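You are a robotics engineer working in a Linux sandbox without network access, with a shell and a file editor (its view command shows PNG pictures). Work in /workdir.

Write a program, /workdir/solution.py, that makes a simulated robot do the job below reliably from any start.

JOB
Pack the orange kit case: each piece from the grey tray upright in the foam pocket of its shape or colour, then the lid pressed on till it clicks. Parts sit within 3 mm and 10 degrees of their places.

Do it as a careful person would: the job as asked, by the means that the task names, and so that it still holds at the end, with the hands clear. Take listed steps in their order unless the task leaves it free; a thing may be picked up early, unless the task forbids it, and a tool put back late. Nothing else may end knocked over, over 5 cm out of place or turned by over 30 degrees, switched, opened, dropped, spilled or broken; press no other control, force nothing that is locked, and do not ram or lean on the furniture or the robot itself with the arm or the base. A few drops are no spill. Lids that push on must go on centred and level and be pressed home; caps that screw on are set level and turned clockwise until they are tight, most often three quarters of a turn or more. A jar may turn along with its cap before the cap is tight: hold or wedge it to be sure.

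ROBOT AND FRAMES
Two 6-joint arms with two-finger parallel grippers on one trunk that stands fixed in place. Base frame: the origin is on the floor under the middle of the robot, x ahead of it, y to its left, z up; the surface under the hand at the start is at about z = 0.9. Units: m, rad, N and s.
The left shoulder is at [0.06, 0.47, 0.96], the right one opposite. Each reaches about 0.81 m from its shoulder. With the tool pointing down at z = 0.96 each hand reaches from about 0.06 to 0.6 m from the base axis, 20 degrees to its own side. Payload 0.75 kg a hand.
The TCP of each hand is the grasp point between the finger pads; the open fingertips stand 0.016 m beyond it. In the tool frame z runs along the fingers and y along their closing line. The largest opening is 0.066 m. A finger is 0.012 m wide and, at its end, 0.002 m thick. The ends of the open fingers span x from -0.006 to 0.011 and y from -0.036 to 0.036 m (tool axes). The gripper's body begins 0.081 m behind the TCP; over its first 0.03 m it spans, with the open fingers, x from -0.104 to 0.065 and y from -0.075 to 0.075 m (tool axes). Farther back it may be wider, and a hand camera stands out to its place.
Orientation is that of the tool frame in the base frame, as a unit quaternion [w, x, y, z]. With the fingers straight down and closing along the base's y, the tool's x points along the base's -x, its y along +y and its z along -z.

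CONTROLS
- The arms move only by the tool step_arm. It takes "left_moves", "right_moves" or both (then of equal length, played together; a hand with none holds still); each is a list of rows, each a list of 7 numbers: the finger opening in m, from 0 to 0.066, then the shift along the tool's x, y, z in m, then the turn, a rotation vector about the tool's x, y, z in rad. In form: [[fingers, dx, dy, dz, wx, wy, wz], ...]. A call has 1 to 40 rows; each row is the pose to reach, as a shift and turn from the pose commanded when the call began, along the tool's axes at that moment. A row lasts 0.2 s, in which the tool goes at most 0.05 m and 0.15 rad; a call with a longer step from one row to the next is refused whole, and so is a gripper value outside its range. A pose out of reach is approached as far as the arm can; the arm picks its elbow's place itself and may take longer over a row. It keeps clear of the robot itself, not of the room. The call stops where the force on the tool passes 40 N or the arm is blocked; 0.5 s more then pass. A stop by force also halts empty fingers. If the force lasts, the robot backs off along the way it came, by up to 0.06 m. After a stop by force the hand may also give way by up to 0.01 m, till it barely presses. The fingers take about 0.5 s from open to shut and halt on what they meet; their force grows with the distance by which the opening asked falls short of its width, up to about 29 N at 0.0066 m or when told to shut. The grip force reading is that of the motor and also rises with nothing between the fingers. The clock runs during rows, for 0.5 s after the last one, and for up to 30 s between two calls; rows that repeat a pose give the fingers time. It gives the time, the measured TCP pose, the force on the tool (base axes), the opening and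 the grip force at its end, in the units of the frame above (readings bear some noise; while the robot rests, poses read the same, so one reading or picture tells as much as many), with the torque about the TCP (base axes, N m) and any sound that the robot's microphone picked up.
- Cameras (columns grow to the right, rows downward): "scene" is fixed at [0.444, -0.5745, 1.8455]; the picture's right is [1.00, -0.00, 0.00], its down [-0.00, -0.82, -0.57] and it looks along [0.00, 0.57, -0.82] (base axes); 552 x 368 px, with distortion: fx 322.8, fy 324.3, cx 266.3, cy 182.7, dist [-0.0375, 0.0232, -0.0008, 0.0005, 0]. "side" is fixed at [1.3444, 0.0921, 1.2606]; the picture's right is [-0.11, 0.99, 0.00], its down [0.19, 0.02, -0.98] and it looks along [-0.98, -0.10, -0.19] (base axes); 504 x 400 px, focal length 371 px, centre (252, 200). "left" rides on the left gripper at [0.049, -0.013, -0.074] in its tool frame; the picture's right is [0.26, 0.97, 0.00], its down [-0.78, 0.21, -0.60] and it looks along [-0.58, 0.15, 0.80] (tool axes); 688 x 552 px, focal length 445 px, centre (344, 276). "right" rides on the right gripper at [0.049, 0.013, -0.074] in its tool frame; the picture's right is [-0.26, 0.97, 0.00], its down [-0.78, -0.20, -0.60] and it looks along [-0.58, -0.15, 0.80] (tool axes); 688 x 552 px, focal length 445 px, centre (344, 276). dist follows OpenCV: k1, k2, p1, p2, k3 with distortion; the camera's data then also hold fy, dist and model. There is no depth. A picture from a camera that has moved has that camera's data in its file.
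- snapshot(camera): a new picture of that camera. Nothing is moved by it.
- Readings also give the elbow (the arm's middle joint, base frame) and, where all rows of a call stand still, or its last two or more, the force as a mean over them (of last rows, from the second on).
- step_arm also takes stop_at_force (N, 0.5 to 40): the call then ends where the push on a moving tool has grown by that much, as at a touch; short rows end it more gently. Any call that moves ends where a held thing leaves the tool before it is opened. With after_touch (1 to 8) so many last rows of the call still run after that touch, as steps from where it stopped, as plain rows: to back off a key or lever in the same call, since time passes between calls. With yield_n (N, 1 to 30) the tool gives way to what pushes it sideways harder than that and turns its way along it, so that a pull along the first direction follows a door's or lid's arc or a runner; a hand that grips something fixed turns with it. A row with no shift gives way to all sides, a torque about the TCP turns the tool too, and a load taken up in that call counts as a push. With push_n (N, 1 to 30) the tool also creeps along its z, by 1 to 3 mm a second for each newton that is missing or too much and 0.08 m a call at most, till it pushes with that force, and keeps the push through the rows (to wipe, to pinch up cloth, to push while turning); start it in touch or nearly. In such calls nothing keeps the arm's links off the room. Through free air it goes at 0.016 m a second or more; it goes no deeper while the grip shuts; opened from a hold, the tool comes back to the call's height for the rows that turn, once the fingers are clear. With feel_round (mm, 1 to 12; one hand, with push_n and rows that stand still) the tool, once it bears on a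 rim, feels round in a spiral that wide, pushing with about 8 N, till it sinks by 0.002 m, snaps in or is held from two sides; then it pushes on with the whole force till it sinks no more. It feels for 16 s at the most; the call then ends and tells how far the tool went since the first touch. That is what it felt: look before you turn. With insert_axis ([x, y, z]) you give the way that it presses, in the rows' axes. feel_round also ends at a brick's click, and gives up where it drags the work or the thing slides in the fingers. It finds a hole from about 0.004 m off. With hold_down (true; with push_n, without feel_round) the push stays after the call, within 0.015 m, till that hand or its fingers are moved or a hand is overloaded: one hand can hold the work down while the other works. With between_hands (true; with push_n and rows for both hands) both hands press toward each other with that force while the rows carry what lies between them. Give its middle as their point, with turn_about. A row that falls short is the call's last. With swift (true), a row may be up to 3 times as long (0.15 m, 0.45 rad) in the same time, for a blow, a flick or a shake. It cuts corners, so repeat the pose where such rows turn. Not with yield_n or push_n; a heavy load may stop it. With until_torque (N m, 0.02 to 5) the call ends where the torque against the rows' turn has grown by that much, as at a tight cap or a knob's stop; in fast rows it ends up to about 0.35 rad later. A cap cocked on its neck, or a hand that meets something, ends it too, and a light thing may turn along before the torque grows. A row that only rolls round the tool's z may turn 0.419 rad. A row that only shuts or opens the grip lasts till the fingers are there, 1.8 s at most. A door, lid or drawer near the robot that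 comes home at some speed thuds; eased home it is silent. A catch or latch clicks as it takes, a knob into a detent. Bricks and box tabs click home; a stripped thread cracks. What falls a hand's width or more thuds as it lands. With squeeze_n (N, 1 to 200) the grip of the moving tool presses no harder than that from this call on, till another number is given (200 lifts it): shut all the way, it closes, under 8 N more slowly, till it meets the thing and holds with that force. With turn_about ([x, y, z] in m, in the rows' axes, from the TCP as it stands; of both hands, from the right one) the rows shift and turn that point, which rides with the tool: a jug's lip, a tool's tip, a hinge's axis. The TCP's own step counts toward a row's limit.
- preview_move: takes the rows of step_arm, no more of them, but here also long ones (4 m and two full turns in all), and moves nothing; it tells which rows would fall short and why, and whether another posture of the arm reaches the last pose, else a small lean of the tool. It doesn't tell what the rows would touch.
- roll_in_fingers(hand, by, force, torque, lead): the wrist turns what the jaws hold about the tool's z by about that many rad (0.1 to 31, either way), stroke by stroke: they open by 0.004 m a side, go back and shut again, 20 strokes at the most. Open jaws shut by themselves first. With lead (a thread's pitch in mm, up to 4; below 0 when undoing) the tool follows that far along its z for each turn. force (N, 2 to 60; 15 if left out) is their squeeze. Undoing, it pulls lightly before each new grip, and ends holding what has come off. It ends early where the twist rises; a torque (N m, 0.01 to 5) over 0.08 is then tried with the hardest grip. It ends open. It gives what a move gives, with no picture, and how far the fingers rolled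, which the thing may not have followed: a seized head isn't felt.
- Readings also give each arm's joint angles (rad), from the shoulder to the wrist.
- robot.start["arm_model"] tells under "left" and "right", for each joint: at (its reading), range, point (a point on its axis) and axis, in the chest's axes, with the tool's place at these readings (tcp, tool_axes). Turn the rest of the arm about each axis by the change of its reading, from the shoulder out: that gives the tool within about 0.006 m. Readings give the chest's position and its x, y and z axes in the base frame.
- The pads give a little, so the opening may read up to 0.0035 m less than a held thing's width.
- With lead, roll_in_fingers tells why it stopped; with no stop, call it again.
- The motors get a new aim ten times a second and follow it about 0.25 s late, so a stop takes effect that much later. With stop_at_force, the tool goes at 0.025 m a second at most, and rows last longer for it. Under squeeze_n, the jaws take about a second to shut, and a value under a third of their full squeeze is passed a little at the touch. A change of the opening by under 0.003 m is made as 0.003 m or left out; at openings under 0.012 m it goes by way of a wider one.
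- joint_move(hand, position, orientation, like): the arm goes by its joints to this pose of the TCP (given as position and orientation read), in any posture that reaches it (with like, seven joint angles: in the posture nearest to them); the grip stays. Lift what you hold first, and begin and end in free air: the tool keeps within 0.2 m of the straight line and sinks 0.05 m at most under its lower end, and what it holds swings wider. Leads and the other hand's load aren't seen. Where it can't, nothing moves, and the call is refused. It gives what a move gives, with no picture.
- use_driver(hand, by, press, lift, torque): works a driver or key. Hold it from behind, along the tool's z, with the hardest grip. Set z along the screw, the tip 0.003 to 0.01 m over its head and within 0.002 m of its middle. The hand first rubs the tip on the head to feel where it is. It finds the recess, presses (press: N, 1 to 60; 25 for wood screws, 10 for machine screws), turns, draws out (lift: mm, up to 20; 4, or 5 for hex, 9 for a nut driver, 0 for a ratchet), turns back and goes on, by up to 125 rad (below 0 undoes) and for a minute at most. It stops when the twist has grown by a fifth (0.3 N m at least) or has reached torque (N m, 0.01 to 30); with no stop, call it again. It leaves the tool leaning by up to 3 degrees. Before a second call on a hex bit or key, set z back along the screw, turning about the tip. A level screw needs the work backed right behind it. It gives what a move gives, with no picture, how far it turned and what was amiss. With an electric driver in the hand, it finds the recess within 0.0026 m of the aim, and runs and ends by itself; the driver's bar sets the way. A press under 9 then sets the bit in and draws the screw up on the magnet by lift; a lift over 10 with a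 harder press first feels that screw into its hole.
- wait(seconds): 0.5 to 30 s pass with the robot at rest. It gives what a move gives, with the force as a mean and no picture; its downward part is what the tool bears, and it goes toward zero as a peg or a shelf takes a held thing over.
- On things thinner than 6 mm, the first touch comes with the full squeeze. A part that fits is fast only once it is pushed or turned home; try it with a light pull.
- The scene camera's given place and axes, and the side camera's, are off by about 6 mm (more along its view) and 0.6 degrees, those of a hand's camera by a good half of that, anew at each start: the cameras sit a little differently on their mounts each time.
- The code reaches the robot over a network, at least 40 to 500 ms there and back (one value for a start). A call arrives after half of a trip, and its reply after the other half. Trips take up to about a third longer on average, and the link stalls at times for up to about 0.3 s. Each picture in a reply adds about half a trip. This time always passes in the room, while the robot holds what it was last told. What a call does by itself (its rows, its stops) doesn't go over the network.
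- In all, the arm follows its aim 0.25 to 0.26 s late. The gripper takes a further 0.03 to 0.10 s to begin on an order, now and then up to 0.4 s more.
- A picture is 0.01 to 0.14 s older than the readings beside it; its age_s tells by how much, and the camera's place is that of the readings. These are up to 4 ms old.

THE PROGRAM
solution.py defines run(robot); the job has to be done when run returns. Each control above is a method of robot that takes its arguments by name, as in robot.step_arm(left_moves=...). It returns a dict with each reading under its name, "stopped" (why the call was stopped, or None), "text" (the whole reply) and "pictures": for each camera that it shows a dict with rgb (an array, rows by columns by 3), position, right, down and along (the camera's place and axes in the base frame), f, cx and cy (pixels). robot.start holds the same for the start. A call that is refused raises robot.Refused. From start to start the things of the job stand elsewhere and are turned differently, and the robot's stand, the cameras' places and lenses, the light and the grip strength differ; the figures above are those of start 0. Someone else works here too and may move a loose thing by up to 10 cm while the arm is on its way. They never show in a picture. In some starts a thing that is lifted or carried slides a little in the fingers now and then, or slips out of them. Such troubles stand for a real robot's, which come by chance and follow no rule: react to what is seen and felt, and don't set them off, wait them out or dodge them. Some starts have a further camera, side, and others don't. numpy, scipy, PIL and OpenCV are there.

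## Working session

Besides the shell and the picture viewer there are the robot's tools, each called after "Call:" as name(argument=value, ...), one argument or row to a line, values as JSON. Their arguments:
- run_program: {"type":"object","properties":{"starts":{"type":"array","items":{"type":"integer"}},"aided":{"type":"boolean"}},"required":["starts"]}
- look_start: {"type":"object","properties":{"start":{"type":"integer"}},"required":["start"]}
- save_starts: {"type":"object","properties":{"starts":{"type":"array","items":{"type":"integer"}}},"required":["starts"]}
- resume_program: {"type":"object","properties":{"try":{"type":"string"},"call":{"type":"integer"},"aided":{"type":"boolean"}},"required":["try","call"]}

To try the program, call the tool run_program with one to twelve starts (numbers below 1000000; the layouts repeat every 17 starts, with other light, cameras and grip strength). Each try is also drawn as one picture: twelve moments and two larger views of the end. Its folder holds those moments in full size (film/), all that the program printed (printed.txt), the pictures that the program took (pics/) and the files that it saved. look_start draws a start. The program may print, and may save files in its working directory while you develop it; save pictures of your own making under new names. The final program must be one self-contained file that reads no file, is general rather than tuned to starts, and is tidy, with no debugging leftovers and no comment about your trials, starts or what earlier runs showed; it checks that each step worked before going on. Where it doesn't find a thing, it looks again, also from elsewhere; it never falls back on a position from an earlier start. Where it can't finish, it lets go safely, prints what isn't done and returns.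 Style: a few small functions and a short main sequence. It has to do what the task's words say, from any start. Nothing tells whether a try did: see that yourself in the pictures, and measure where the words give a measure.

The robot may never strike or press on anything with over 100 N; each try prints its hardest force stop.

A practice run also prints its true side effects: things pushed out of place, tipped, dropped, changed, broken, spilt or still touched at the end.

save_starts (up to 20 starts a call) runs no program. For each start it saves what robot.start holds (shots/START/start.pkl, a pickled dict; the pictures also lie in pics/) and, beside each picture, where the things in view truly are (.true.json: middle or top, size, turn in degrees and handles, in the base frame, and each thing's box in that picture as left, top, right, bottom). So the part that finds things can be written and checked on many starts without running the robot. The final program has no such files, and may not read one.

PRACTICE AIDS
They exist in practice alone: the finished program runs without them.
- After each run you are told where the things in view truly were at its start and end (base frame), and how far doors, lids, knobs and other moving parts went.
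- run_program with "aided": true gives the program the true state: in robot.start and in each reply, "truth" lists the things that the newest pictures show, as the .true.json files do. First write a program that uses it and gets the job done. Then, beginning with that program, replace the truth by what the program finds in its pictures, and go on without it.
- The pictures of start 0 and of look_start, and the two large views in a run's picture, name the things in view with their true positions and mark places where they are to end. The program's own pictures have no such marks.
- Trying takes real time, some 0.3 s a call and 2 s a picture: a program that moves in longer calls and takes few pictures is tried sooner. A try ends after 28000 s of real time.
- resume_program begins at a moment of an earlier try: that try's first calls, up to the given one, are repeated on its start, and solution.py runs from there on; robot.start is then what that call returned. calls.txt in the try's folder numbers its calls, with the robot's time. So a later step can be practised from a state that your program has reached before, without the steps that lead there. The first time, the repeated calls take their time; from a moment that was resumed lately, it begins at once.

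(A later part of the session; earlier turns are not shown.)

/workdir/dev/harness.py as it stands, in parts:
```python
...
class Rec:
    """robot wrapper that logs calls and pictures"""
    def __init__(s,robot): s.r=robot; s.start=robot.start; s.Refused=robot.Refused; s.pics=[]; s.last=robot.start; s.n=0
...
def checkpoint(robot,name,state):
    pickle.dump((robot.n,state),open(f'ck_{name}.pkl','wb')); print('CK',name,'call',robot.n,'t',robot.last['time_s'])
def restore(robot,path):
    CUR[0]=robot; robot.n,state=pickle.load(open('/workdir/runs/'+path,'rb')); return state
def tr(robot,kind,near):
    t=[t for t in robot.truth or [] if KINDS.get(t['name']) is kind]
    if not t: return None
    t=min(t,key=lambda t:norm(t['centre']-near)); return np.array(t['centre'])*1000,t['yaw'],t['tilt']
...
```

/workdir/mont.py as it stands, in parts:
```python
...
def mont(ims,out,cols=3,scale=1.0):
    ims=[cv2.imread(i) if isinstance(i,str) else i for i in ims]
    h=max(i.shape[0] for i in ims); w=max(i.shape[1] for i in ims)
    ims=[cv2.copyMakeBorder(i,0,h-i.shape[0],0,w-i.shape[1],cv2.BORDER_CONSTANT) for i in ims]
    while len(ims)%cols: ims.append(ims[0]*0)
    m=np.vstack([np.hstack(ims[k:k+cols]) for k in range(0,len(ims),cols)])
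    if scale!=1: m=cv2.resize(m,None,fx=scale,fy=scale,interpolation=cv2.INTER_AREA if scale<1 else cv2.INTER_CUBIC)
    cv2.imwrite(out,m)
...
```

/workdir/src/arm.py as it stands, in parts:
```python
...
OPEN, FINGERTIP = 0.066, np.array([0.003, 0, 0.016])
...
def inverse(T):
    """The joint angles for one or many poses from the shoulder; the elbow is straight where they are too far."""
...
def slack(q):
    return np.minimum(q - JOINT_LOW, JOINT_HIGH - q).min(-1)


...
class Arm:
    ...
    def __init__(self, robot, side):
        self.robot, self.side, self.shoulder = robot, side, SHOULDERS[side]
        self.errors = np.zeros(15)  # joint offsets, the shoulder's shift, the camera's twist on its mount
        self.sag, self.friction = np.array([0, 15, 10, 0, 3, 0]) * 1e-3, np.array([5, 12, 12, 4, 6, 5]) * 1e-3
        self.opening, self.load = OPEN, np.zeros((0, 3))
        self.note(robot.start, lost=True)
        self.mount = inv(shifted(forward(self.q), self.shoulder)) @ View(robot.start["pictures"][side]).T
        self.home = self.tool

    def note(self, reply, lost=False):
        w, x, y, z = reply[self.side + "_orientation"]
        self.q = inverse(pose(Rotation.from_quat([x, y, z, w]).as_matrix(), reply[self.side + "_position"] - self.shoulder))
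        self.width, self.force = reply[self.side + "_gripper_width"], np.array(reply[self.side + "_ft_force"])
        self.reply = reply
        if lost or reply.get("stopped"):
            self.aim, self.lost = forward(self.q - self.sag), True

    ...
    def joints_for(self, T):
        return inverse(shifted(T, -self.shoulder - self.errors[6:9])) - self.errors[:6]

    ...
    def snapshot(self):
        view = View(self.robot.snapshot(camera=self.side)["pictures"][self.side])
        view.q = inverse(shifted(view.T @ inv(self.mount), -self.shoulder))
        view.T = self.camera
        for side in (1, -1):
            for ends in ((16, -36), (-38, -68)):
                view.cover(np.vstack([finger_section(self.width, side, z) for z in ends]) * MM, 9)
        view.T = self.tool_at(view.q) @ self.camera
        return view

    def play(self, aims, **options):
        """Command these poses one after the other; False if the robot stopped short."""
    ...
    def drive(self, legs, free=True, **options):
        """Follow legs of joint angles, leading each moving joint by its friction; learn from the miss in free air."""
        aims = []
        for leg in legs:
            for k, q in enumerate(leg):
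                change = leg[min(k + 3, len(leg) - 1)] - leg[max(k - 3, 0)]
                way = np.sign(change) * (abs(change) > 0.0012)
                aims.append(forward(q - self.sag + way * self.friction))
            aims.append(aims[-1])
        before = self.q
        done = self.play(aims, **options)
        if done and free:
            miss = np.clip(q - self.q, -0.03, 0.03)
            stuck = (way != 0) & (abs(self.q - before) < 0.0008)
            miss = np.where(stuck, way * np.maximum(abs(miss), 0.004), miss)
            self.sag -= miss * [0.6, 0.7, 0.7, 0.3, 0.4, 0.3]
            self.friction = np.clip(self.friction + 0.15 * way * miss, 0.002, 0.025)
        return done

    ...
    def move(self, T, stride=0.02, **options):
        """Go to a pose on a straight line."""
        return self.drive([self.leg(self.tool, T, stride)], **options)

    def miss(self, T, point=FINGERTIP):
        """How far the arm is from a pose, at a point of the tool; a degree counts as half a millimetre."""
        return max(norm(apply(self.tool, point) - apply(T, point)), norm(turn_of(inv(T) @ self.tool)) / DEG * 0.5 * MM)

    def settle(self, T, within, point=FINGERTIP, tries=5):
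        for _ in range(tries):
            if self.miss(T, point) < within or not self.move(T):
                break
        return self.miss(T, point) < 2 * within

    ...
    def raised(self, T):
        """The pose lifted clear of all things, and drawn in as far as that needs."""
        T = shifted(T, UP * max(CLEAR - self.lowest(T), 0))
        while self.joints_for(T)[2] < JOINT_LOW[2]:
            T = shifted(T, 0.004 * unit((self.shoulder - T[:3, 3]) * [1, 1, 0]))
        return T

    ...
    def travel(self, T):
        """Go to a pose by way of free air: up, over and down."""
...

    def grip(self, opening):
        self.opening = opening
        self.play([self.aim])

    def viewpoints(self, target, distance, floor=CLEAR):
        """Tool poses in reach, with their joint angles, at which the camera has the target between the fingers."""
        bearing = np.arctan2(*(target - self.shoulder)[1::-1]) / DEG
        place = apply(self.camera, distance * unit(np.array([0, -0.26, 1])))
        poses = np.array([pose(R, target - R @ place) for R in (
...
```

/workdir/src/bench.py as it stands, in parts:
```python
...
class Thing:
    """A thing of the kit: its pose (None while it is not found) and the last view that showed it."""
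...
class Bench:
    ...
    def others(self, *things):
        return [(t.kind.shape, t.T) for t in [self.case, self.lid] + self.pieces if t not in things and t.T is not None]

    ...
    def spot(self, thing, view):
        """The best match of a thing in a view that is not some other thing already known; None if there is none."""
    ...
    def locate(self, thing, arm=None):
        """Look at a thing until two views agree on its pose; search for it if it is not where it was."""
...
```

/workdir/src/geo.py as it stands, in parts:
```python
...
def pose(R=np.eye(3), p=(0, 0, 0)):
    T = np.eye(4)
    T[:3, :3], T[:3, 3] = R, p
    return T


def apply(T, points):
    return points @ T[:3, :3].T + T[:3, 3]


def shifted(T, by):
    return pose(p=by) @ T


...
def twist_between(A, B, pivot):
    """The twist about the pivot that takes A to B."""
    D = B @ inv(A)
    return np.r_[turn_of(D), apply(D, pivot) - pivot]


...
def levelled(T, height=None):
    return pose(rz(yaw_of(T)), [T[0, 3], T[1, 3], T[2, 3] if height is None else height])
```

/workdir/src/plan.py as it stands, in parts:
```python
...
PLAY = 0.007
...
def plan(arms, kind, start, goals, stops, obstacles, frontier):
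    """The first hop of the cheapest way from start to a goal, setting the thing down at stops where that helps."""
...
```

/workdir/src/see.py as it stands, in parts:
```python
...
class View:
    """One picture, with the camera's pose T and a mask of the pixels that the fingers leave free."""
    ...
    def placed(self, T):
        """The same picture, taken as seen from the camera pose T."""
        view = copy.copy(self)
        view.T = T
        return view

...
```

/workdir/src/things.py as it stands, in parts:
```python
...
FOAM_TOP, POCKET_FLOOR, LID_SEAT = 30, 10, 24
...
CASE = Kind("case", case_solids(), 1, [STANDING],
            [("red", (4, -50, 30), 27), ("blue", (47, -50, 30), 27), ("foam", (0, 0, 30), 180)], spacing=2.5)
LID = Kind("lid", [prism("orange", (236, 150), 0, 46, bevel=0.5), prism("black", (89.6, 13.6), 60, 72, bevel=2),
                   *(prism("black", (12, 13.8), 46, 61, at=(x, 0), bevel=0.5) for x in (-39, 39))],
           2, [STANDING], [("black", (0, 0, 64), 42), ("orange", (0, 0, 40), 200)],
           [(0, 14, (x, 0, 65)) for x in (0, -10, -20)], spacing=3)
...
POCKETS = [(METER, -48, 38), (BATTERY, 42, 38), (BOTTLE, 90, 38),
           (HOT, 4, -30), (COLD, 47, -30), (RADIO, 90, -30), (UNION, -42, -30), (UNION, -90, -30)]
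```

```bash
cd /workdir; cat src/plan.py src/bench.py src/handle.py; cat solution.py; cat dev/harness.py dev/util.py
```

```text
from calib import *
# ---------------------------------------------------------------- planning

Grasp = namedtuple("Grasp", "T width cost")
Hop = namedtuple("Hop", "arm pick place width last cost")
PLAY = 0.007


def grasps(kind):
    """The ways to hold a kind of thing: the tool's pose in its frame, the width between the pads, a cost."""
    found = []
    for yaw, width, place in kind.grips:
        for slant in range(-135, 136, 5) if kind is not LID else range(-20, 70, 5):
            for depth in (0.004, 0.011):
                R = pointing(yaw, slant)
                cost = (slant / 45) ** 2 + 0.2 * (slant < 0) + 1.0 * (depth > 0.005) + abs(place[0]) / 15
                found.append(Grasp(pose(R, np.array(place) * MM - R @ [FINGERTIP[0], 0, depth]), width * MM, cost))
    return found


def clearance(points, obstacles):
    """The distance from each point to the nearest obstacle, up to 2 cm."""
    gap = np.full(points.shape[:-1], 0.02)
    for shape, T in obstacles:
        near = norm(points - apply(T, shape.centre), axis=-1) < shape.radius + 0.02
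        gap[near] = np.minimum(gap[near], shape.distance(apply(inv(T), points[near])))
    return gap


def room_for(tools, opening, kind, T, obstacles, frontier):
    """The room to spare round the gripper at each tool pose; beyond the frontier, unknown things may stand."""
    local = gripper_points(opening)
    points = np.einsum("nij,kj->nki", tools[:, :3, :3], local) + tools[:, None, :3, 3]
    tips = local[:, 2] > 0
    floor = np.where(tips, apply(T, kind.shape.corners)[:, 2].min(), TABLE + 0.01)
    unknown = (points[..., 0] > max(frontier, T[0, 3] + 0.05)) | (abs(points[..., 1]) > max(0.55, abs(T[1, 3]) + 0.05))
    gap = np.minimum(points[..., 2] - np.where(unknown, TABLE + 0.07, floor), clearance(points, obstacles))
    gap = np.minimum(gap, clearance(points, [(kind.shape, T)]) + 0.004 * (local[:, 2] > -0.02))
    return (gap - np.where(tips, 0.002, 0.004)).min(1)


def reach_costs(arm, kind, T, lift, obstacles, frontier):
    """For each grasp of a thing at pose T: what it costs this arm at best, and the tool's pose then."""
    choices = grasps(kind)
    turns = np.array([pose(rz(2 * np.pi * k / kind.folds)) for k in range(kind.folds)])
    tools = (T @ turns)[:, None] @ np.array([g.T for g in choices])
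    q = arm.joints_for(tools)
    spare = np.minimum(slack(q), slack(arm.joints_for(shifted(tools, lift * UP))))
    cost = 0.06 / (abs(spare) + 0.04) + 0.15 * q[..., 3] ** 2 + 0.05 * q[..., 5] ** 2 + (tools[..., 2, 1] / 0.2) ** 2
    cost[(spare < 0) | (tools[..., 2, 2] > -0.3) | (abs(tools[..., 2, 1]) > 0.3)] = np.inf
    for width in {g.width for g in choices}:
        test = np.isfinite(cost) & [g.width == width for g in choices]
        room = room_for(tools[test], min(width + 2 * PLAY, OPEN), kind, T, obstacles, frontier)
        cost[test] += np.where(room > 0, 0.006 / (abs(room) + 0.002), np.inf)
    best = cost.argmin(0), np.arange(len(choices))
    return cost[best] + [g.cost / 2 for g in choices], tools[best]


def plan(arms, kind, start, goals, stops, obstacles, frontier):
    """The first hop of the cheapest way from start to a goal, setting the thing down at stops where that helps."""
    states, choices = [start] + goals + stops, grasps(kind)
    lifts = [0.04] + [0.055 if kind is not LID else 0.04] * len(goals) + [0.03] * len(stops)
    costs, tools = zip(*(reach_costs(arm, kind, T, lift, obstacles, frontier)
                         for T, lift in zip(states, lifts) for arm in arms))
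    costs = np.reshape(costs, (len(states), -1))
    hops = (costs[:, None] + costs).min(2) + 3
    np.fill_diagonal(hops, np.inf)
    to_go = np.array([np.inf] + [0] * len(goals) + [np.inf] * len(stops))
    for _ in range(2):
        to_go = np.minimum(to_go, (hops + to_go).min(1))
    to = (hops[0] + to_go).argmin()
    if np.isinf(total := hops[0, to] + to_go[to]):
        return None
    arm, grasp = divmod((costs[0] + costs[to]).argmin(), len(choices))
    pick, place = tools[arm][grasp], tools[to * len(arms) + arm][grasp]
    return Hop(arms[arm], pick, place @ inv(pick) @ start, choices[grasp].width, to <= len(goals), total)
from plan import *
# ---------------------------------------------------------------- keeping track of things

GOOD = 0.42


class Thing:
    """A thing of the kit: its pose (None while it is not found) and the last view that showed it."""

    def __init__(self, kind, T=None):
        self.kind, self.T, self.view, self.pocket = kind, T, None, None

    @property
    def centre(self):
        return apply(self.T, self.kind.shape.centre)


def tidy_pose(kind, T):
    """A round thing's pose, spun about its axis so that its y is level."""
    if kind.folds < 24:
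        return T
    across = unit(np.cross(UP, T[:3, 2])) if lean_of(T) > 1e-3 else np.array([0, 1.0, 0])
    across = unit(across - T[:3, 2] * (across @ T[:3, 2]))
    return pose(np.c_[np.cross(across, T[:3, 2]), across, T[:3, 2]], T[:3, 3])


class Bench:
    """The robot's arms and what they know of the things on the table."""

    def __init__(self, robot):
        self.robot, self.arms, self.active = robot, [Arm(robot, side) for side in SHOULDERS], None
        self.case, self.lid = Thing(CASE), Thing(LID)
        self.pieces = [Thing(kind) for kind, _, _ in POCKETS]

    def others(self, *things):
        return [(t.kind.shape, t.T) for t in [self.case, self.lid] + self.pieces if t not in things and t.T is not None]

    def use(self, arm):
        """Send the other arm home before this one moves."""
        if self.active not in (None, arm):
            self.active.travel(self.active.home)
        self.active = arm

    def look(self, target, distance, arms=None, about=None, unlike=None):
        """A picture of a target from the best viewpoint, unlike an earlier view if one is given; None if none is in reach."""
        best = np.inf, None, None
        for arm in arms or self.arms:
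            poses, q = arm.viewpoints(target, distance)
            eyes = (poses @ arm.camera)[:, :3, 3]
            rays = unit(eyes - target)
            cost = 0.15 * norm(q - arm.q, axis=1) + 2 * abs(rays[:, 2] - 0.88) + 0.4 * (arm is not self.active)
            for shape, T in self.others(about) if about in self.pieces else ():
                cost += 0.3 * shape.hides(apply(inv(T), target - 0.01 * UP), apply(inv(T), eyes), 0.004) * (shape.radius < 0.1)
            if unlike is not None:
                cost += step(rays @ unit(unlike.T[:3, 3] - target), np.cos(0.6), 1)
            if len(cost) and cost.min() < best[0]:
                best = cost.min(), arm, poses[cost.argmin()]
        if (arm := best[1]) is None:
            return self.look(target, distance + 0.05, None, about, unlike) if distance < 0.4 else None
        self.use(arm)
        arm.opening = OPEN
        arm.travel(best[2])
        return arm.snapshot()

    def spot(self, thing, view):
        """The best match of a thing in a view that is not some other thing already known; None if there is none."""
        others, kind = self.others(thing), thing.kind
        for rests in (kind.rests[:1], kind.rests[1:]):
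            for match in spot(view, kind, rests, TABLE + 0.002, others):
                taken = clearance(apply(match.T, kind.shape.centre)[None], others)[0] < 0.004
                if match.quality > GOOD and match.count > 100 and not taken:
                    return match
        return None

    def search(self, near, things):
        """Look over the table, outward from a place, until these things are found."""
        places = np.array([(x, y, TABLE + 0.02) for x in np.arange(-0.17, 0.2, 0.04) + self.case.T[0, 3]
                           for y in np.arange(-0.56, 0.57, 0.04)])
        looks, view = np.zeros(len(places)), None
        for _ in range(30):
            missing = [thing for thing in things if thing.T is None]
            if not missing:
                return True
            target = places[(norm(places - near, axis=1) + 0.2 * looks).argmin()]
            looks += norm(places - target, axis=1) < 0.05
            if (view := self.look(target, 0.32, unlike=view)) is None:
                continue
            looks += np.all([view.is_free(view.pixels(places + [0.025 * x, 0.025 * y, 0.02 * x * y]))
                             for x in (-1, 1) for y in (-1, 1)], axis=0) & (norm(places - target, axis=1) < 0.2)
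            for thing in missing:
                if match := self.spot(thing, view):
                    thing.T, thing.view = match.T, view
                    print("DBG found", thing.kind.name, thing.centre / MM, round(lean_of(thing.T) / DEG), round(match.quality, 2), match.count)
        return False

    def locate(self, thing, arm=None):
        """Look at a thing until two views agree on its pose; search for it if it is not where it was."""
        shape, near = thing.kind.shape, self.arms[0].home[:3, 3]
        spread = [0.05, 0.05, 0.1, 0.006, 0.006, 0.003]
        for _ in range(6):
            if thing.T is None and not self.search(near, [thing]):
                return False
            near, others = thing.centre, self.others(thing)
            view = self.look(near, 0.14 + shape.radius, arm and [arm], thing, thing.view)
            match = view and fit([view], shape, thing.T, spread, others, 20)
            if view and match.quality < GOOD + 0.05:
                match = self.spot(thing, view)
            if not match:
                thing.T = thing.view = None
                continue
            views = [v for v in (thing.view, view) if v]
            both = fit(views, shape, match.T, spread, others, 8)
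            print("DBG locate", thing.kind.name, round(match.quality, 2), round(both.quality, 2), both.count, apply(both.T, shape.centre) / MM, (lean_of(both.T) / DEG).round(1))
            thing.T, thing.view = match.T, view
            if len(views) == 2 and both.quality > 0.8 * match.quality:
                if lean_of(both.T) < 3 * DEG and thing is not self.lid:
                    both = fit(views, shape, levelled(both.T), [1e-4, 1e-4] + spread[2:], others)
                thing.T = tidy_pose(thing.kind, both.T)
                return True
        return False
from bench import *
# ---------------------------------------------------------------- picking up and setting down

def held_pose(arm, kind, expected):
    """The pose in the tool's frame of the thing between the fingers, as the hand's camera sees it."""
    view = arm.snapshot()
    match = fit([view.placed(arm.camera)], kind.shape, expected, [0.01, 0.08, 0.02, 0.004, 0.001, 0.004],
                reach=24, pivot=np.array([0.003, 0, 0.005]))
    print("DBG held", kind.name, round(match.quality, 2), match.count, twist_between(expected, match.T, np.array([0.003, 0, 0.005])) / ([DEG] * 3 + [MM] * 3))
    return match, view


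def pick(bench, thing, hop):
    """Take a thing and lift it; its pose in the tool's frame, or None if the fingers came up empty."""
    arm, above = hop.arm, shifted(hop.pick, 0.035 * UP)
    bench.use(arm)
    arm.opening = min(hop.width + 2 * PLAY, OPEN)
    arm.travel(above)
    arm.settle(above, 3 * MM)
    arm.move(hop.pick, 0.01, free=False)
    print("DBG pick miss", (apply(arm.tool, FINGERTIP) - apply(hop.pick, FINGERTIP)) / MM)
    if arm.miss(hop.pick) < 7 * MM:
        arm.settle(hop.pick, 2 * MM, tries=3)
        arm.grip(0)
    held = inv(arm.tool) @ thing.T
    print("DBG grip", arm.width, hop.width, arm.reply[arm.side + "_grip_force"], (apply(arm.tool, FINGERTIP) - apply(hop.pick, FINGERTIP)) / MM)
    if arm.opening > 0 or not -0.005 < arm.width - hop.width < 0.004:
        arm.grip(min(max(hop.width, arm.width) + 2 * PLAY, OPEN))
        arm.move(above, free=False)
        return None
    arm.load = apply(held, thing.kind.shape.corners[::4] if thing.kind.folds == 24 else thing.kind.shape.corners)
    arm.move(arm.raised(arm.tool), 0.015)
    return held
import sys; sys.path.insert(0,'/workdir/dev')
from harness import *
from handle import *
def run(robot):
    robot=Rec(robot); t0=time.time(); b,held,hop=restore(robot,'009_start0/ck_hover.pkl'); a=b.arms[0]; foot=held[:3,3]
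    for n,off in enumerate([(2.5,0),(0,-2.5),(-2.5,2.5),(0,0)]):
        pocket=apply(b.case.T,np.array([4,-30,30])*MM)
        want=pose(hop.place[:3,:3],pocket+[off[0]*MM,off[1]*MM,.003])@inv(held)
        a.travel(shifted(want,.004*UP)) if a.lost else None
        a.settle(want,1.2*MM,foot); print('before',(apply(a.tool,foot)-pocket)/MM,a.force); ts=robot.last['time_s']
        axis=a.aim[:3,:3].T@-UP
        r=robot.step_arm(left_moves=[[0,0,0,0,0,0,0]]*5,push_n=10,feel_round=5,insert_axis=axis.tolist()); a.note(r,lost=True)
        print('after',(apply(a.tool,foot)-pocket)/MM,turn_of(a.tool@inv(want))/DEG,a.force,r['time_s']-ts,r['stopped'])
        print([l for l in r['text'].split('\n') if not l.startswith(('left_','right_','chest','time'))] if n else r['text'])
        a.note(robot.wait(seconds=1)); print('wait',(apply(a.tool,foot)-pocket)/MM,a.force)
        v=a.snapshot(); c=fit([v],CASE.shape,b.case.T,[.002,.002,.02,.005,.005,.001],[(HOT.shape,a.tool@held)],reach=20)
        print('case',round(c.quality,2),twist_between(b.case.T,c.T,pocket)/([DEG]*3+[MM]*3),tr(robot,HOT,pocket)); b.case.T=levelled(c.T,TABLE)
        a.move(shifted(a.tool,.035*UP),.01,free=False); print('up',(apply(a.tool,foot)-pocket)/MM)
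from util import *
class Rec:
    """robot wrapper that logs calls and pictures"""
    def __init__(s,robot): s.r=robot; s.start=robot.start; s.Refused=robot.Refused; s.pics=[]; s.last=robot.start; s.n=0
    def __getattr__(s,name):
        f=getattr(s.r,name)
        def g(**kw):
            r=f(**kw); s.n+=1
            if name=='snapshot': s.pics.append(dict(pic=r['pictures'][kw['camera']],cam=kw['camera'],truth=r.get('truth'),call=s.n)); s.truth=r.get('truth')
            else:
                s.last=r
                if r.get('stopped'): print('STOP',s.n,name,r['stopped'])
            return r
        return g
import copyreg,traceback,os
def _mk(picture,T,free,q):
    v=View(picture); v.T=T; v.free=free; v.q=q; return v
copyreg.pickle(View,lambda v:(_mk,(v.picture,v.T,v.free,getattr(v,'q',None))))
import things as _th
_K={k.name:k for k in vars(_th).values() if isinstance(k,Kind)}
def _kind(n): return _K[n]
copyreg.pickle(Kind,lambda k:(_kind,(k.name,)))
CUR=[None]
def _rec(): return CUR[0]
copyreg.pickle(Rec,lambda r:(_rec,()))
def checkpoint(robot,name,state):
    pickle.dump((robot.n,state),open(f'ck_{name}.pkl','wb')); print('CK',name,'call',robot.n,'t',robot.last['time_s'])
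def restore(robot,path):
    CUR[0]=robot; robot.n,state=pickle.load(open('/workdir/runs/'+path,'rb')); return state
def tr(robot,kind,near):
    t=[t for t in robot.truth or [] if KINDS.get(t['name']) is kind]
    if not t: return None
    t=min(t,key=lambda t:norm(t['centre']-near)); return np.array(t['centre'])*1000,t['yaw'],t['tilt']
def save(name,view,items,scale=1): cv2.imwrite(f'{name}.png',draw(view,items,scale))
import sys; sys.path[:0]=['/workdir/src','/workdir']
from find import *
import pickle,glob,json,time
from mont import mont
np.set_printoptions(precision=1,suppress=True,linewidth=170)
KINDS={'trial meter':METER,'spare battery pack':BATTERY,'sealant bottle':BOTTLE,'pipe union':UNION,'hot line transmitter':HOT,'cold line transmitter':COLD,'radio module':RADIO,'orange case lid':LID,'orange kit case':CASE}
def truth(s):
    out={}
    for f in glob.glob(f'/workdir/shots/{s}/pics/*.true.json'):
        d=json.load(open(f))
        for t in d if isinstance(d,list) else d['things']:
            if t['name'] in KINDS: out[t['name'],tuple(t['centre'])]=t
    return list(out.values())
def draw(view,items,scale=1):
    im=cv2.resize(np.ascontiguousarray(np.clip(view.blurred[1] if 'dist' in view.picture else view.picture['rgb'],0,255).astype(np.uint8)[...,::-1]),None,fx=scale,fy=scale,interpolation=cv2.INTER_CUBIC)
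    for k,(sh,T) in enumerate(items):
        c=view.contour(sh,T,[it for j,it in enumerate(items) if j!=k])
        for p,cr in zip(c[1],c[4]): cv2.circle(im,tuple(np.round(((p+.5)*scale-.5)*16).astype(int).tolist()),12,(255,255,0) if cr else (255,0,255),-1,cv2.LINE_AA,4)
    return im
```

View /workdir/start0/pics/000_scene.png

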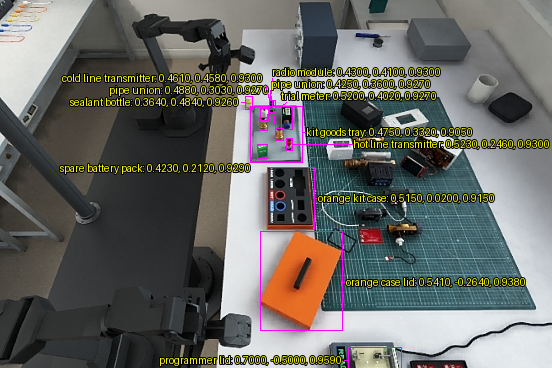

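```bash
cd /workdir; ls runs; ls runs/009_start0 runs/009_start0/pics | head -60; cat runs/009_start0/printed.txt | head -40; cat dev/u4.py; cat dev/u5.py
```

```text
002_start14
003_start0
004_start0
005_start0
006_start0
007_start10
007_start14
007_start16
007_start6
008_start10
009_start0
010_start0
runs/009_start0:
calls.txt
ck_cal.pkl
ck_hover.pkl
ck_survey.pkl
film
film.png
held.png
hover.png
pics
pics.pkl
printed.txt
solution.py

runs/009_start0/pics:
000_left.json
000_left.png
000_right.json
000_right.png
000_scene.json
000_scene.png
000_side.json
000_side.png
005_right.json
005_right.png
007_right.json
007_right.png
010_right.json
010_right.png
012_right.json
012_right.png
018_right.json
018_right.png
021_right.json
021_right.png
029_left.json
029_left.png
031_left.json
031_left.png
034_left.json
034_left.png
039_left.json
039_left.png
041_left.json
041_left.png
044_left.json
044_left.png
046_left.json
046_left.png
049_left.json
049_left.png
051_left.json
051_left.png
054_left.json
054_left.png
056_left.json
056_left.png
064_left.json
064_left.png
071_left.json
DBG calibrate right 6 0.83 [ 0.1  0.2 -0.1 -1.  -0.7  1.3] [0.2 0.2 0.9] [-0.2 -0.1  0. ] [ 0.8  0.6 -3.8] [ 0.7  0.  -2.1] [520.5  18.1]
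DBG calibrate left 6 1.15 [-0.2  0.2  0.1  1.8  1.6 -0.3] [ 9.5 -5.7  0.6] [ 0.1 -0.4 -0. ] [-1.8 -1.7 -0.7] [-2.  -2.  -0.3] [520.5  18.1]
94.77635312080383
CK cal call 33 t 85.4
DBG found meter [525.2 400.4 924. ] 1 0.67 172
DBG found cold transmitter [466.5 458.4 926.7] 0 0.62 254
DBG found radio [434.1 408.1 928.5] 1 0.65 175
DBG found union [429.2 358.4 925.1] 0 0.51 252
DBG found battery [426.6 206.7 922.8] 0 0.7 198
DBG found sealant [368.  482.3 927.2] 1 0.54 374
DBG found union [491.9 298.7 925.6] 0 0.6 110
DBG found hot transmitter [530.  239.  927.7] 0 0.71 223
True
115.84138894081116
CK survey call 41 t 100.9
DBG locate hot transmitter 0.59 0.55 474 [527.9 244.  929.4] 0.3
[527.9 244.1 929.5] (array([523., 246., 930.]), 139.0, 0)
DBG pick miss [ 0.8 -1.8 -0.4]
DBG grip 0.0226 0.021 28.5 [ 1.7 -2.2 -0.6]
DBG held hot transmitter 0.58 189 [ 0.  -0.8  0.2  0.2 -0.8 -1. ]
hover [-0.3  0.1  1.4]
DBG held hot transmitter 0.32 189 [-0.  -0.6 -0.1  0.2 -0.1 -0.7]
case 0.8018404155052042 423 [ 0.   0.  -0.   0.3  0.4 -0.1]
CK hover call 55 t 126.7
146.4512438774109
from harness import *
from plan import *
class R: pass
def tpose(t):
    k=KINDS[t['name']]
    if t['tilt']<30: return pose(rz(t['yaw']*DEG),[*t['centre'][:2],t['foot_top_z'][0]])
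    T=pose(rz(t['yaw']*DEG)@ry(t['tilt']*DEG)); return shifted(T,t['centre']-apply(T,k.shape.centre))
def desc(h,T0):
    if h is None: return 'NONE'
    G=inv(T0)@h.pick; sl=np.arctan2(-G[2,0],-G[2,2])/DEG
    return f'{h.arm.side[0]}{sl:.0f}'+('' if norm((G[:3,3]+G[:3,2]*.004+G[:3,0]*.003)[1:2])<1e-4 and norm((G[:3,3]+G[:3,2]*.004+G[:3,0]*.003)[:1])%.01<1e-4 else '*')
if __name__=='__main__':
  for s in [int(x) for x in sys.argv[1:]] or range(17):
    r=R(); r.start=pickle.load(open(f'../shots/{s}/start.pkl','rb')); arms=[Arm(r,h) for h in ('left','right')]
    th=[[KINDS[t['name']],tpose(t)] for t in truth(s)]
    if s==10: th.append([CASE,pose(rz(-90*DEG),[.515,.02,.9])])
    case=[t for t in th if t[0] is CASE][0][1]; todo=[t for t in th if t[0] is not CASE]; line=f'{s:2d} {case[:2,3]*1000} '; t0=time.time()
    for kind,x,y in POCKETS+[(LID,0,0)]:
        t=[t for t in todo if t[0] is kind][0]; todo=[u for u in todo if u is not t]; obs=[(k.shape,T) for k,T in th if T is not t[1]]
        goal=case@pose(p=np.array([x,y,16 if kind is not LID else 24])*MM); line+=f' {kind.name[:3]}:'
        for n in range(4):
            stops=[] if kind is LID else [shifted(kind.resting(STANDING,yaw*DEG,TABLE),[case[0,3]-.13,case[1,3]+dy,0]) for dy in (-.05,.05,.12) for yaw in ([0] if kind.folds==24 else range(0,360//kind.folds,15) if kind is not METER else (75,90,105))]
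            h=plan(arms,kind,t[1],[goal],stops,obs,case[0,3]+.08); line+=desc(h,t[1])
            if h is None: break
            t[1]=h.place
            if h.last: line+=f'({h.cost:.0f})'; break
            line+='>'
        t[1]=case@pose(p=np.array([x,y,6])*MM)
    print(line,f'{time.time()-t0:.0f}s')
from util import *
ims=[]
for s in range(17):
    r=pickle.load(open(f'../shots/{s}/start.pkl','rb')); v=View(r['pictures']['scene']); m=spot(v,CASE,CASE.rests,TABLE)[0]
    c=levelled(m.T,TABLE); v=v.placed(c@inv(m.T)@v.T); P,R=bare_table(v,c); P=P.reshape(65,-1,3); R=R.reshape(65,-1)
    im=sample(v.blurred[1],v.pixels(P)).clip(0,255).astype(np.uint8)[...,::-1].copy(); im[R>0,0]//=2; im[R>.03,2]//=2
    k=np.unravel_index((R-.1*abs(P[...,1]-c[1,3])).argmax(),R.shape); print(s,(P[k]-c[:3,3])[:2]/MM,round(R[k]/MM),end='; ')
    ims.append(im)
mont(ims,'../v/a.png',5,2)
```

```bash
cd /workdir; python - <<'E'
import re
p='src/arm.py'; s=open(p).read()
s=s.replace("""        self.opening, self.load = OPEN, np.zeros((0, 3))
""","""        self.opening, self.held, self.load = OPEN, None, np.zeros((0, 3))
""")
s=s.replace("""        view.q = inverse(shifted(""","""        self.q = view.q = inverse(shifted(""")
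s=s.replace("""        view.T = self.tool_at(view.q) @ self.camera
""","""        view.T = self.tool @ self.camera
""")
s=s.replace("""            self.friction = np.clip(self.friction + 0.15 * way * miss, 0.002, 0.025)
""","""            self.friction = np.clip(self.friction + 0.1 * way * miss, 0.003, 0.025)
""")
s=s.replace("""    def grip(self, opening):
        self.opening = opening
        self.play([self.aim])
""","""    def grip(self, opening):
        self.opening, self.held, self.load = min(opening, OPEN), None, np.zeros((0, 3))
        self.play([self.aim])

    def hold(self, thing, held):
        \"\"\"Note that a thing has this pose in the tool's frame.\"\"\"
        self.held, self.load, thing.T = held, apply(held, thing.kind.shape.corners), self.tool @ held
""")
open(p,'w').write(s)

p='src/plan.py'; s=open(p).read()
s=s.replace("cost = (slant / 45) ** 2 + 0.2","cost = (slant / 45) ** 2 * (1 + (slant / 40) ** 2 * (abs(slant) < 70)) + 0.2")
open(p,'w').write(s)

p='src/bench.py'; s=open(p).read()
s=s.replace('''    def __init__(self, kind, T=None):
        self.kind, self.T, self.view, self.pocket = kind, T, None, None
''','''    def __init__(self, kind, x=0, y=0, z=0):
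        self.kind, self.seat = kind, pose(p=np.array([x, y, z]) * MM)
        self.T, self.view, self.packed = None, None, False
''')
s=s.replace('''"""A thing of the kit: its pose (None while it is not found) and the last view that showed it."""''','''"""A thing of the kit: its seat in the case, its pose (None while not found), the last view that showed it."""''')
s=s.replace('''Thing(CASE), Thing(LID)
        self.pieces = [Thing(kind) for kind, _, _ in POCKETS]''','''Thing(CASE), Thing(LID, z=LID_SEAT)
        self.pieces = [Thing(*pocket, POCKET_FLOOR) for pocket in POCKETS]''')
s=s.replace('''    def use(self, arm):
        """Send the other arm home before this one moves."""''','''    def place_case(self, T):
        """Note where the case stands; what is packed goes with it."""
        was, self.case.T = self.case.T, levelled(T, TABLE)
        for piece in self.pieces:
            if piece.packed:
                piece.T = self.case.T @ inv(was) @ piece.T

    def see_case(self, view):
        """The case's pose as a hand's view shows it; None if the case is not near where it was."""
        for reach in (20, 60):
            match = fit([view], CASE.shape, self.case.T, [0.005, 0.005, 0.03, 0.01, 0.01, 0.002], self.others(self.case), reach)
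            print("DBG case", round(match.quality, 2), match.count, twist_between(self.case.T, match.T, self.case.T[:3, 3]) / ([DEG] * 3 + [MM] * 3))
            if match.quality > 0.55 and match.count > 100:
                self.place_case(match.T)
                return match.T
        return None

    def overview(self, thing):
        """The pose of the case or lid in a fixed camera's new view, and that view; None if no such camera shows it."""
        self.use(None)
        for camera in ("scene", "side"):
            if camera in self.robot.start["pictures"]:
                view = View(self.robot.snapshot(camera=camera)["pictures"][camera])
                if match := self.spot(thing, view):
                    return match.T, view
        return None

    def use(self, arm):
        """Send the other arm home before this one moves."""''')
open(p,'w').write(s)
E
cat > src/handle.py <<'E'
from bench import *
# ---------------------------------------------------------------- picking up and setting down

PINCH = np.array([0.003, 0, 0.005])


def see_load(arm, thing):
    """Note from a new view how the thing sits between the fingers. Gives the view; None if the thing is gone."""
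    if arm.width > 0.008:
        view = arm.snapshot()
        match = fit([view.placed(arm.camera)], thing.kind.shape, arm.held, [0.01, 0.08, 0.02, 0.004, 0.001, 0.004],
                    reach=24, pivot=PINCH)
        print("DBG held", thing.kind.name, round(match.quality, 2), match.count, twist_between(arm.held, match.T, PINCH) / ([DEG] * 3 + [MM] * 3))
        arm.hold(thing, match.T)
        return view
    print("DBG lost", thing.kind.name)
    arm.grip(OPEN)
    thing.T = thing.view = None
    return None


def pick(bench, thing, hop):
    """Take a thing and lift it. False if it is not where it was, or the fingers did not get it."""
    arm, grasp, shape = hop.arm, inv(thing.T) @ hop.pick, thing.kind.shape
    bench.use(arm)
    arm.opening = min(hop.width + 2 * PLAY, OPEN)
    arm.travel(shifted(hop.pick, 0.04 * UP))
    match = fit([arm.snapshot()], shape, thing.T, [0.005, 0.005, 0.02, 0.004, 0.004, 0.002], bench.others(thing), 24)
    print("DBG approach", round(match.quality, 2), match.count, twist_between(thing.T, match.T, thing.centre) / ([DEG] * 3 + [MM] * 3))
    if match.quality < 0.35:
        thing.T = thing.view = None
        return False
    target = match.T @ grasp
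    arm.settle(shifted(target, 0.032 * UP), 2.5 * MM)
    arm.move(target, 0.01, free=False)
    print("DBG pick miss", (apply(arm.tool, FINGERTIP) - apply(target, FINGERTIP)) / MM)
    if arm.miss(target) < 7 * MM:
        arm.settle(target, 2 * MM, tries=3)
        held = inv(arm.tool) @ match.T
        arm.grip(0)
        print("DBG grip", arm.width, hop.width, arm.reply[arm.side + "_grip_force"], (apply(arm.tool, FINGERTIP) - apply(target, FINGERTIP)) / MM)
        if -0.005 < arm.width - hop.width < 0.004:
            arm.hold(thing, shifted(held, (inv(grasp) - held)[:3, 3] * [0, 1, 0]))
            arm.move(arm.raised(arm.tool), 0.015)
            return see_load(arm, thing) is not None
    release(arm, thing, max(hop.width, arm.width * (arm.opening == 0)))
    return False


def release(arm, thing, width):
    """Open the fingers a little and lift them off."""
    arm.grip(width + 2 * PLAY)
    arm.move(arm.raised(shifted(arm.tool, 0.02 * UP)), 0.012, free=False)
    thing.view = None


def set_down(arm, thing, place):
    """Stand the held thing on the table."""
    arm.travel(shifted(place, 0.015 * UP) @ inv(arm.held))
    if see_load(arm, thing):
        arm.settle(shifted(place, 0.008 * UP) @ inv(arm.held), 2 * MM, arm.held[:3, 3])
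        arm.move(shifted(place, -0.002 * UP) @ inv(arm.held), 0.004, free=False)
        thing.T = arm.tool @ arm.held
        print("DBG set down", (thing.T - place)[:3, 3] / MM)
        release(arm, thing, arm.width)


def feel_round(arm):
    """Press down lightly and feel round for the way in."""
    rows, down = [[0.0] * 7] * 5, (arm.aim[:3, :3].T @ -UP).tolist()
    arm.note(arm.robot.step_arm(**{arm.side + "_moves": rows}, push_n=10, feel_round=4, insert_axis=down), lost=True)


def insert(bench, thing, arm, place):
    """Lower the held piece into its pocket (place: in the case's frame) and let go. False if it is still held."""
    def tool_at(height):
        return case @ levelled(place, height * MM) @ inv(arm.held)

    def depth():
        off = (inv(case) @ arm.tool @ arm.held)[:3, 3] / MM - [*place[:2, 3] / MM, FOAM_TOP]
        print("DBG foot", off)
        return -off[2]

    case, over = bench.case.T, False
    for attempt in range(9):
        if slack(arm.joints_for(tool_at(FOAM_TOP))) < -0.02:
            return False
        arm.move(tool_at(FOAM_TOP + 8), 0.012) if over else arm.travel(tool_at(85))
        if (view := see_load(arm, thing)) is None:
            return True
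        was, case = case, bench.see_case(view)
        if case is None:
            arm.travel(arm.raised(arm.tool))
            if not bench.locate(bench.case):
                return False
            bench.use(arm)
            case, over = bench.case.T, False
        elif not over or norm((case - was)[:3, 3]) > 0.008:
            over = norm((case - was)[:3, 3]) < 0.008
        else:
            arm.settle(tool_at(FOAM_TOP + 3), 1.2 * MM, arm.held[:3, 3]); depth()
            arm.move(tool_at(FOAM_TOP - 9), 0.004, free=False)
            if depth() < 4 and attempt > 1:
                feel_round(arm)
            if depth() > 4:
                arm.move(tool_at(POCKET_FLOOR + 4), 0.005, free=False); depth()
                release(arm, thing, arm.width)
                thing.T, thing.packed = bench.case.T @ levelled(place, POCKET_FLOOR * MM), True
                return True
            over = not arm.lost
    return False
E
cat > solution.py <<'E'
import sys; sys.path.insert(0,'/workdir/dev')
from harness import *
from handle import *
def seated(b,robot,thing,arm):
    v=arm.snapshot(); c=b.see_case(v)
    if c is None: return
    T=c@inv(b.case.T)@thing.T
    m=fit([v],thing.kind.shape,T,[.04,.04,.03,.001,.001,.005],b.others(thing),20)
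    ct=tr(robot,CASE,b.case.centre); t=tr(robot,thing.kind,thing.centre)
    print('SEATED',thing.kind.name,round(m.quality,2),m.count,twist_between(T,m.T,T[:3,3])/([DEG]*3+[MM]*3),'true',t,ct)
def run(robot):
    robot=Rec(robot); t0=time.time(); b=restore(robot,'009_start0/ck_survey.pkl')
    for a in b.arms: a.held=None; a.friction=np.array([5,12,12,5,6,6])*1e-3
    for t,p in zip(b.pieces,POCKETS): t.seat=pose(p=np.array([p[1],p[2],10])*MM); t.packed=False
    b.lid.seat=pose(p=[0,0,.024]); b.lid.packed=False; b.case.packed=False
    try:
      for thing in b.pieces:
        print('=====',thing.kind.name,robot.n,round(time.time()-t0))
        if not b.locate(thing): print('not found'); continue
        hop=plan(b.arms,thing.kind,thing.T,[b.case.T@shifted(thing.seat,.006*UP)],[],b.others(thing),b.case.T[0,3]+.08)
        if hop is None: print('no plan'); continue
        G=inv(thing.T)@hop.pick; print(hop.arm.side,'slant',round(np.arctan2(-G[2,0],-G[2,2])/DEG),hop.width,round(hop.cost,1))
        place=inv(b.case.T)@hop.place
        if pick(b,thing,hop):
            if not insert(b,thing,hop.arm,place): print('FAILED'); break
            if thing.packed: seated(b,robot,thing,hop.arm)
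        checkpoint(robot,'p%d'%b.pieces.index(thing),b)
    except Exception: traceback.print_exc(file=sys.stdout)
    b.use(None); checkpoint(robot,'packed',b); print(time.time()-t0)
E
```

```text
(no output)
```

Call:
resume_program(
  try="009_start0",
  call=41,
  aided=true,
)

```text
start 0: the program ran to its end; ended at 207 s after 57 calls; force stops 0; side effects: none; picture: runs/011_start0/film.png
truly, at the start (base frame, m): trial meter middle [0.52, 0.402, 0.927], turned -90.0 degrees; spare battery pack middle [0.423, 0.212, 0.929], turned 16.0 degrees; sealant bottle middle [0.364, 0.484, 0.926], turned 164.0 degrees; pipe union middle [0.488, 0.303, 0.927], turned 18.0 degrees; pipe union middle [0.425, 0.36, 0.927], turned 96.0 degrees; hot line transmitter middle [0.523, 0.246, 0.93], turned 139.0 degrees; cold line transmitter middle [0.461, 0.458, 0.93], turned 98.0 degrees; radio module middle [0.43, 0.41, 0.93], turned 149.0 degrees; orange case lid middle [0.541, -0.264, 0.938], turned 63.0 degrees; kit goods tray middle [0.475, 0.332, 0.905], turned -90.0 degrees; flash button middle [0.627, -0.543, 0.943], slid to -0.0 (shut 0.0, open 0.002); orange kit case middle [0.515, 0.02, 0.915], turned -90.0 degrees; programmer lid middle [0.7, -0.5, 0.959], turned to -0.0 degrees (shut 0.0, open 105.0)
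truly, at the end (base frame, m): trial meter middle [0.554, 0.068, 0.944], turned -84.0 degrees; spare battery pack middle [0.423, 0.212, 0.929], turned 17.0 degrees; sealant bottle middle [0.364, 0.484, 0.926], turned 164.0 degrees; pipe union middle [0.488, 0.303, 0.927], turned 18.0 degrees; pipe union middle [0.425, 0.36, 0.927], turned 96.0 degrees; hot line transmitter middle [0.523, 0.246, 0.93], turned 139.0 degrees; cold line transmitter middle [0.461, 0.458, 0.93], turned 98.0 degrees; radio module middle [0.43, 0.41, 0.93], turned 149.0 degrees; orange case lid middle [0.541, -0.264, 0.938], turned 63.0 degrees; kit goods tray middle [0.475, 0.332, 0.905], turned -90.0 degrees; flash button middle [0.627, -0.543, 0.943], slid to -0.0 (shut 0.0, open 0.002); orange kit case middle [0.515, 0.02, 0.915], turned -90.0 degrees
truly, parts that move: flash button slides from 0 (shut) to 2 (open) mm: -0 at the start, -0 to -0 on the way, -0 at the end; programmer lid turns from 0 (shut) to 105 (open) degrees: -0 at the start, -0 to -0 on the way, -0 at the end; hand pump plunger slides from 0 (shut) to 35 (open) mm: -0 at the start, -0 to -0 on the way, -0 at the end; brass union nut turns from 0 (shut) to 360 (open) degrees: 0 at the start, 0 to 0 on the way, 0 at the end; back nuts drawer slides from 0 (shut) to 105 (open) mm: 0 at the start, 0 to 0 on the way, 0 at the end; spacers drawer slides from 0 (shut) to 105 (open) mm: 0 at the start, 0 to 0 on the way, 0 at the end; logger rocker switch turns from -11 (shut) to 11 (open) degrees: -11 at the start, -11 to -11 on the way, -11 at the end
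===== meter 41 0
DBG locate meter 0.62 0.62 745 [524.4 399.9 925.1] 0.2
left slant 35 0.05 6.9
DBG approach 0.66 334 [-0.1  0.2 -0.1 -0.5  0.8  1.2]
DBG pick miss [ 0.8 -1.   0.6]
DBG grip 0.0494 0.05 29.4 [ 1.1 -0.2  0.4]
DBG held meter 0.6 433 [-0.1 -0.2  0.1  0.   0.4 -0.1]
DBG held meter 0.56 433 [-0.1  0.1  0.   0.1 -0.  -0. ]
DBG case 0.62 55 [ 0.1 -0.  -0.   0.3  0.5  0.4]
DBG case 0.62 55 [ 0.1 -0.  -0.   0.3  0.5  0.4]
DBG locate case 0.68 0.68 1030 [521.1  17.8 915.2] 0.1
DBG locate case 0.74 0.7 1950 [520.7  18.  915.6] 0.2
DBG held meter 0.12 482 [-0.1 -0.2 -0.4 -2.  -1.8 -1. ]
DBG case 0.44 46 [ 0.  -0.   0.1  0.   0.   0.3]
DBG case 0.44 46 [ 0.  -0.   0.2  0.  -0.   0.3]
DBG locate case 0.65 0.67 1956 [520.4  17.7 915. ] 0.2
DBG held meter 0.14 452 [-0.8 -4.   0.4 -1.8  2.1 -4.1]
DBG case 0.38 45 [ 0.  -0.  -0.1  0.3  1.4  0.2]
DBG case 0.18 73 [ 0.   0.  -1.5  8.3  2.7  0.1]
DBG locate case 0.72 0.67 1984 [520.3  17.7 915.1] 0.2
DBG held meter 0.13 432 [ 0.4 -0.8 -0.  -3.4 -1.1 -1.6]
DBG case 0.31 105 [-0.1  0.  -0.2  0.6  1.1  0.3]
DBG case 0.23 115 [ 0.1 -0.1 -1.  16.9 10.7  1.2]
DBG locate case 0.65 0.67 1982 [520.7  18.  915.9] 0.2
DBG held meter 0.16 406 [-0.3 -2.4 -0.7 -2.1  1.4 -4. ]
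DBG case 0.32 107 [-0.1  0.1 -0.2  0.1  0.1  0.4]
DBG case 0.26 137 [-0.1  0.1 -0.8 18.7 11.  -1. ]
DBG locate case 0.74 0.68 1975 [520.8  18.  915.8] 0.2
DBG held meter 0.14 389 [ 0.2 -1.9  0.2 -1.2  3.5 -3.5]
DBG case 0.17 125 [ 0.  -0.  -0.2 -2.7  3.6 -2.1]
DBG case 0.26 148 [-0.2  0.1  0.7 18.2  1.3  1.5]
DBG locate case 0.65 0.68 1955 [520.7  17.9 915.5] 0.2
DBG held meter 0.16 384 [ 0.3  0.3  0.2 -0.9  1.  -0.4]
DBG case 0.33 141 [-0.   0.1 -0.3  4.  -2.1  1.8]
DBG case 0.17 163 [ 0.4  0.  -1.7 22.9 -1.5  0.3]
DBG locate case 0.74 0.68 1990 [520.7  18.  915.5] 0.2
DBG held meter 0.18 367 [ 0.  -0.9  0.5 -1.5  0.6 -2.9]
DBG case 0.34 151 [ 0.   0.  -0.3  3.1 -1.4 -0.2]
DBG case 0.25 173 [-0.  -0.2 -0.3 19.5 -5.1  5.6]
DBG locate case 0.66 0.68 1981 [520.8  18.1 915.7] 0.2
DBG held meter 0.2 291 [ 0.2 -3.5  1.4 -5.7 -1.5 -2. ]
DBG case 0.18 193 [ 0.1  0.   0.7 -2.8  3.4 -1.7]
DBG case 0.18 211 [ 0.3 -0.1  0.5 16.   1.1  1.7]
DBG locate case 0.74 0.69 1923 [520.8  17.8 915.8] 0.2
FAILED
CK packed call 98 t 207.0
116.96691179275513
```

```bash
cd /workdir; ls runs/011_start0/pics | grep png | tr '\n' ' '; cat mont.py; python - <<'E'
import glob,cv2
from mont import mont
f=sorted(glob.glob('runs/011_start0/pics/*left.png'))
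f=[x for x in f if int(x.split('/')[-1][:3])>41][:8]; print(f)
mont([cv2.imread(x) for x in f],'v/a.png',4,.55)
E
```

```text
055_left.png 057_left.png 060_left.png 066_left.png 068_left.png 072_left.png 074_left.png 077_left.png 080_left.png 083_left.png 086_left.png 089_left.png 092_left.png 094_left.png 098_left.png 100_left.png 104_left.png 106_left.png 110_left.png 112_left.png 115_left.png 118_left.png 121_left.png import sys,cv2,numpy as np
def mont(ims,out,cols=3,scale=1.0):
    ims=[cv2.imread(i) if isinstance(i,str) else i for i in ims]
    h=max(i.shape[0] for i in ims); w=max(i.shape[1] for i in ims)
    ims=[cv2.copyMakeBorder(i,0,h-i.shape[0],0,w-i.shape[1],cv2.BORDER_CONSTANT) for i in ims]
    while len(ims)%cols: ims.append(ims[0]*0)
    m=np.vstack([np.hstack(ims[k:k+cols]) for k in range(0,len(ims),cols)])
    if scale!=1: m=cv2.resize(m,None,fx=scale,fy=scale,interpolation=cv2.INTER_AREA if scale<1 else cv2.INTER_CUBIC)
    cv2.imwrite(out,m)
if __name__=='__main__':
    mont(sys.argv[4:],sys.argv[1],int(sys.argv[2]),float(sys.argv[3]))
['runs/011_start0/pics/055_left.png', 'runs/011_start0/pics/057_left.png', 'runs/011_start0/pics/060_left.png', 'runs/011_start0/pics/066_left.png', 'runs/011_start0/pics/068_left.png', 'runs/011_start0/pics/072_left.png', 'runs/011_start0/pics/074_left.png', 'runs/011_start0/pics/077_left.png']
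```

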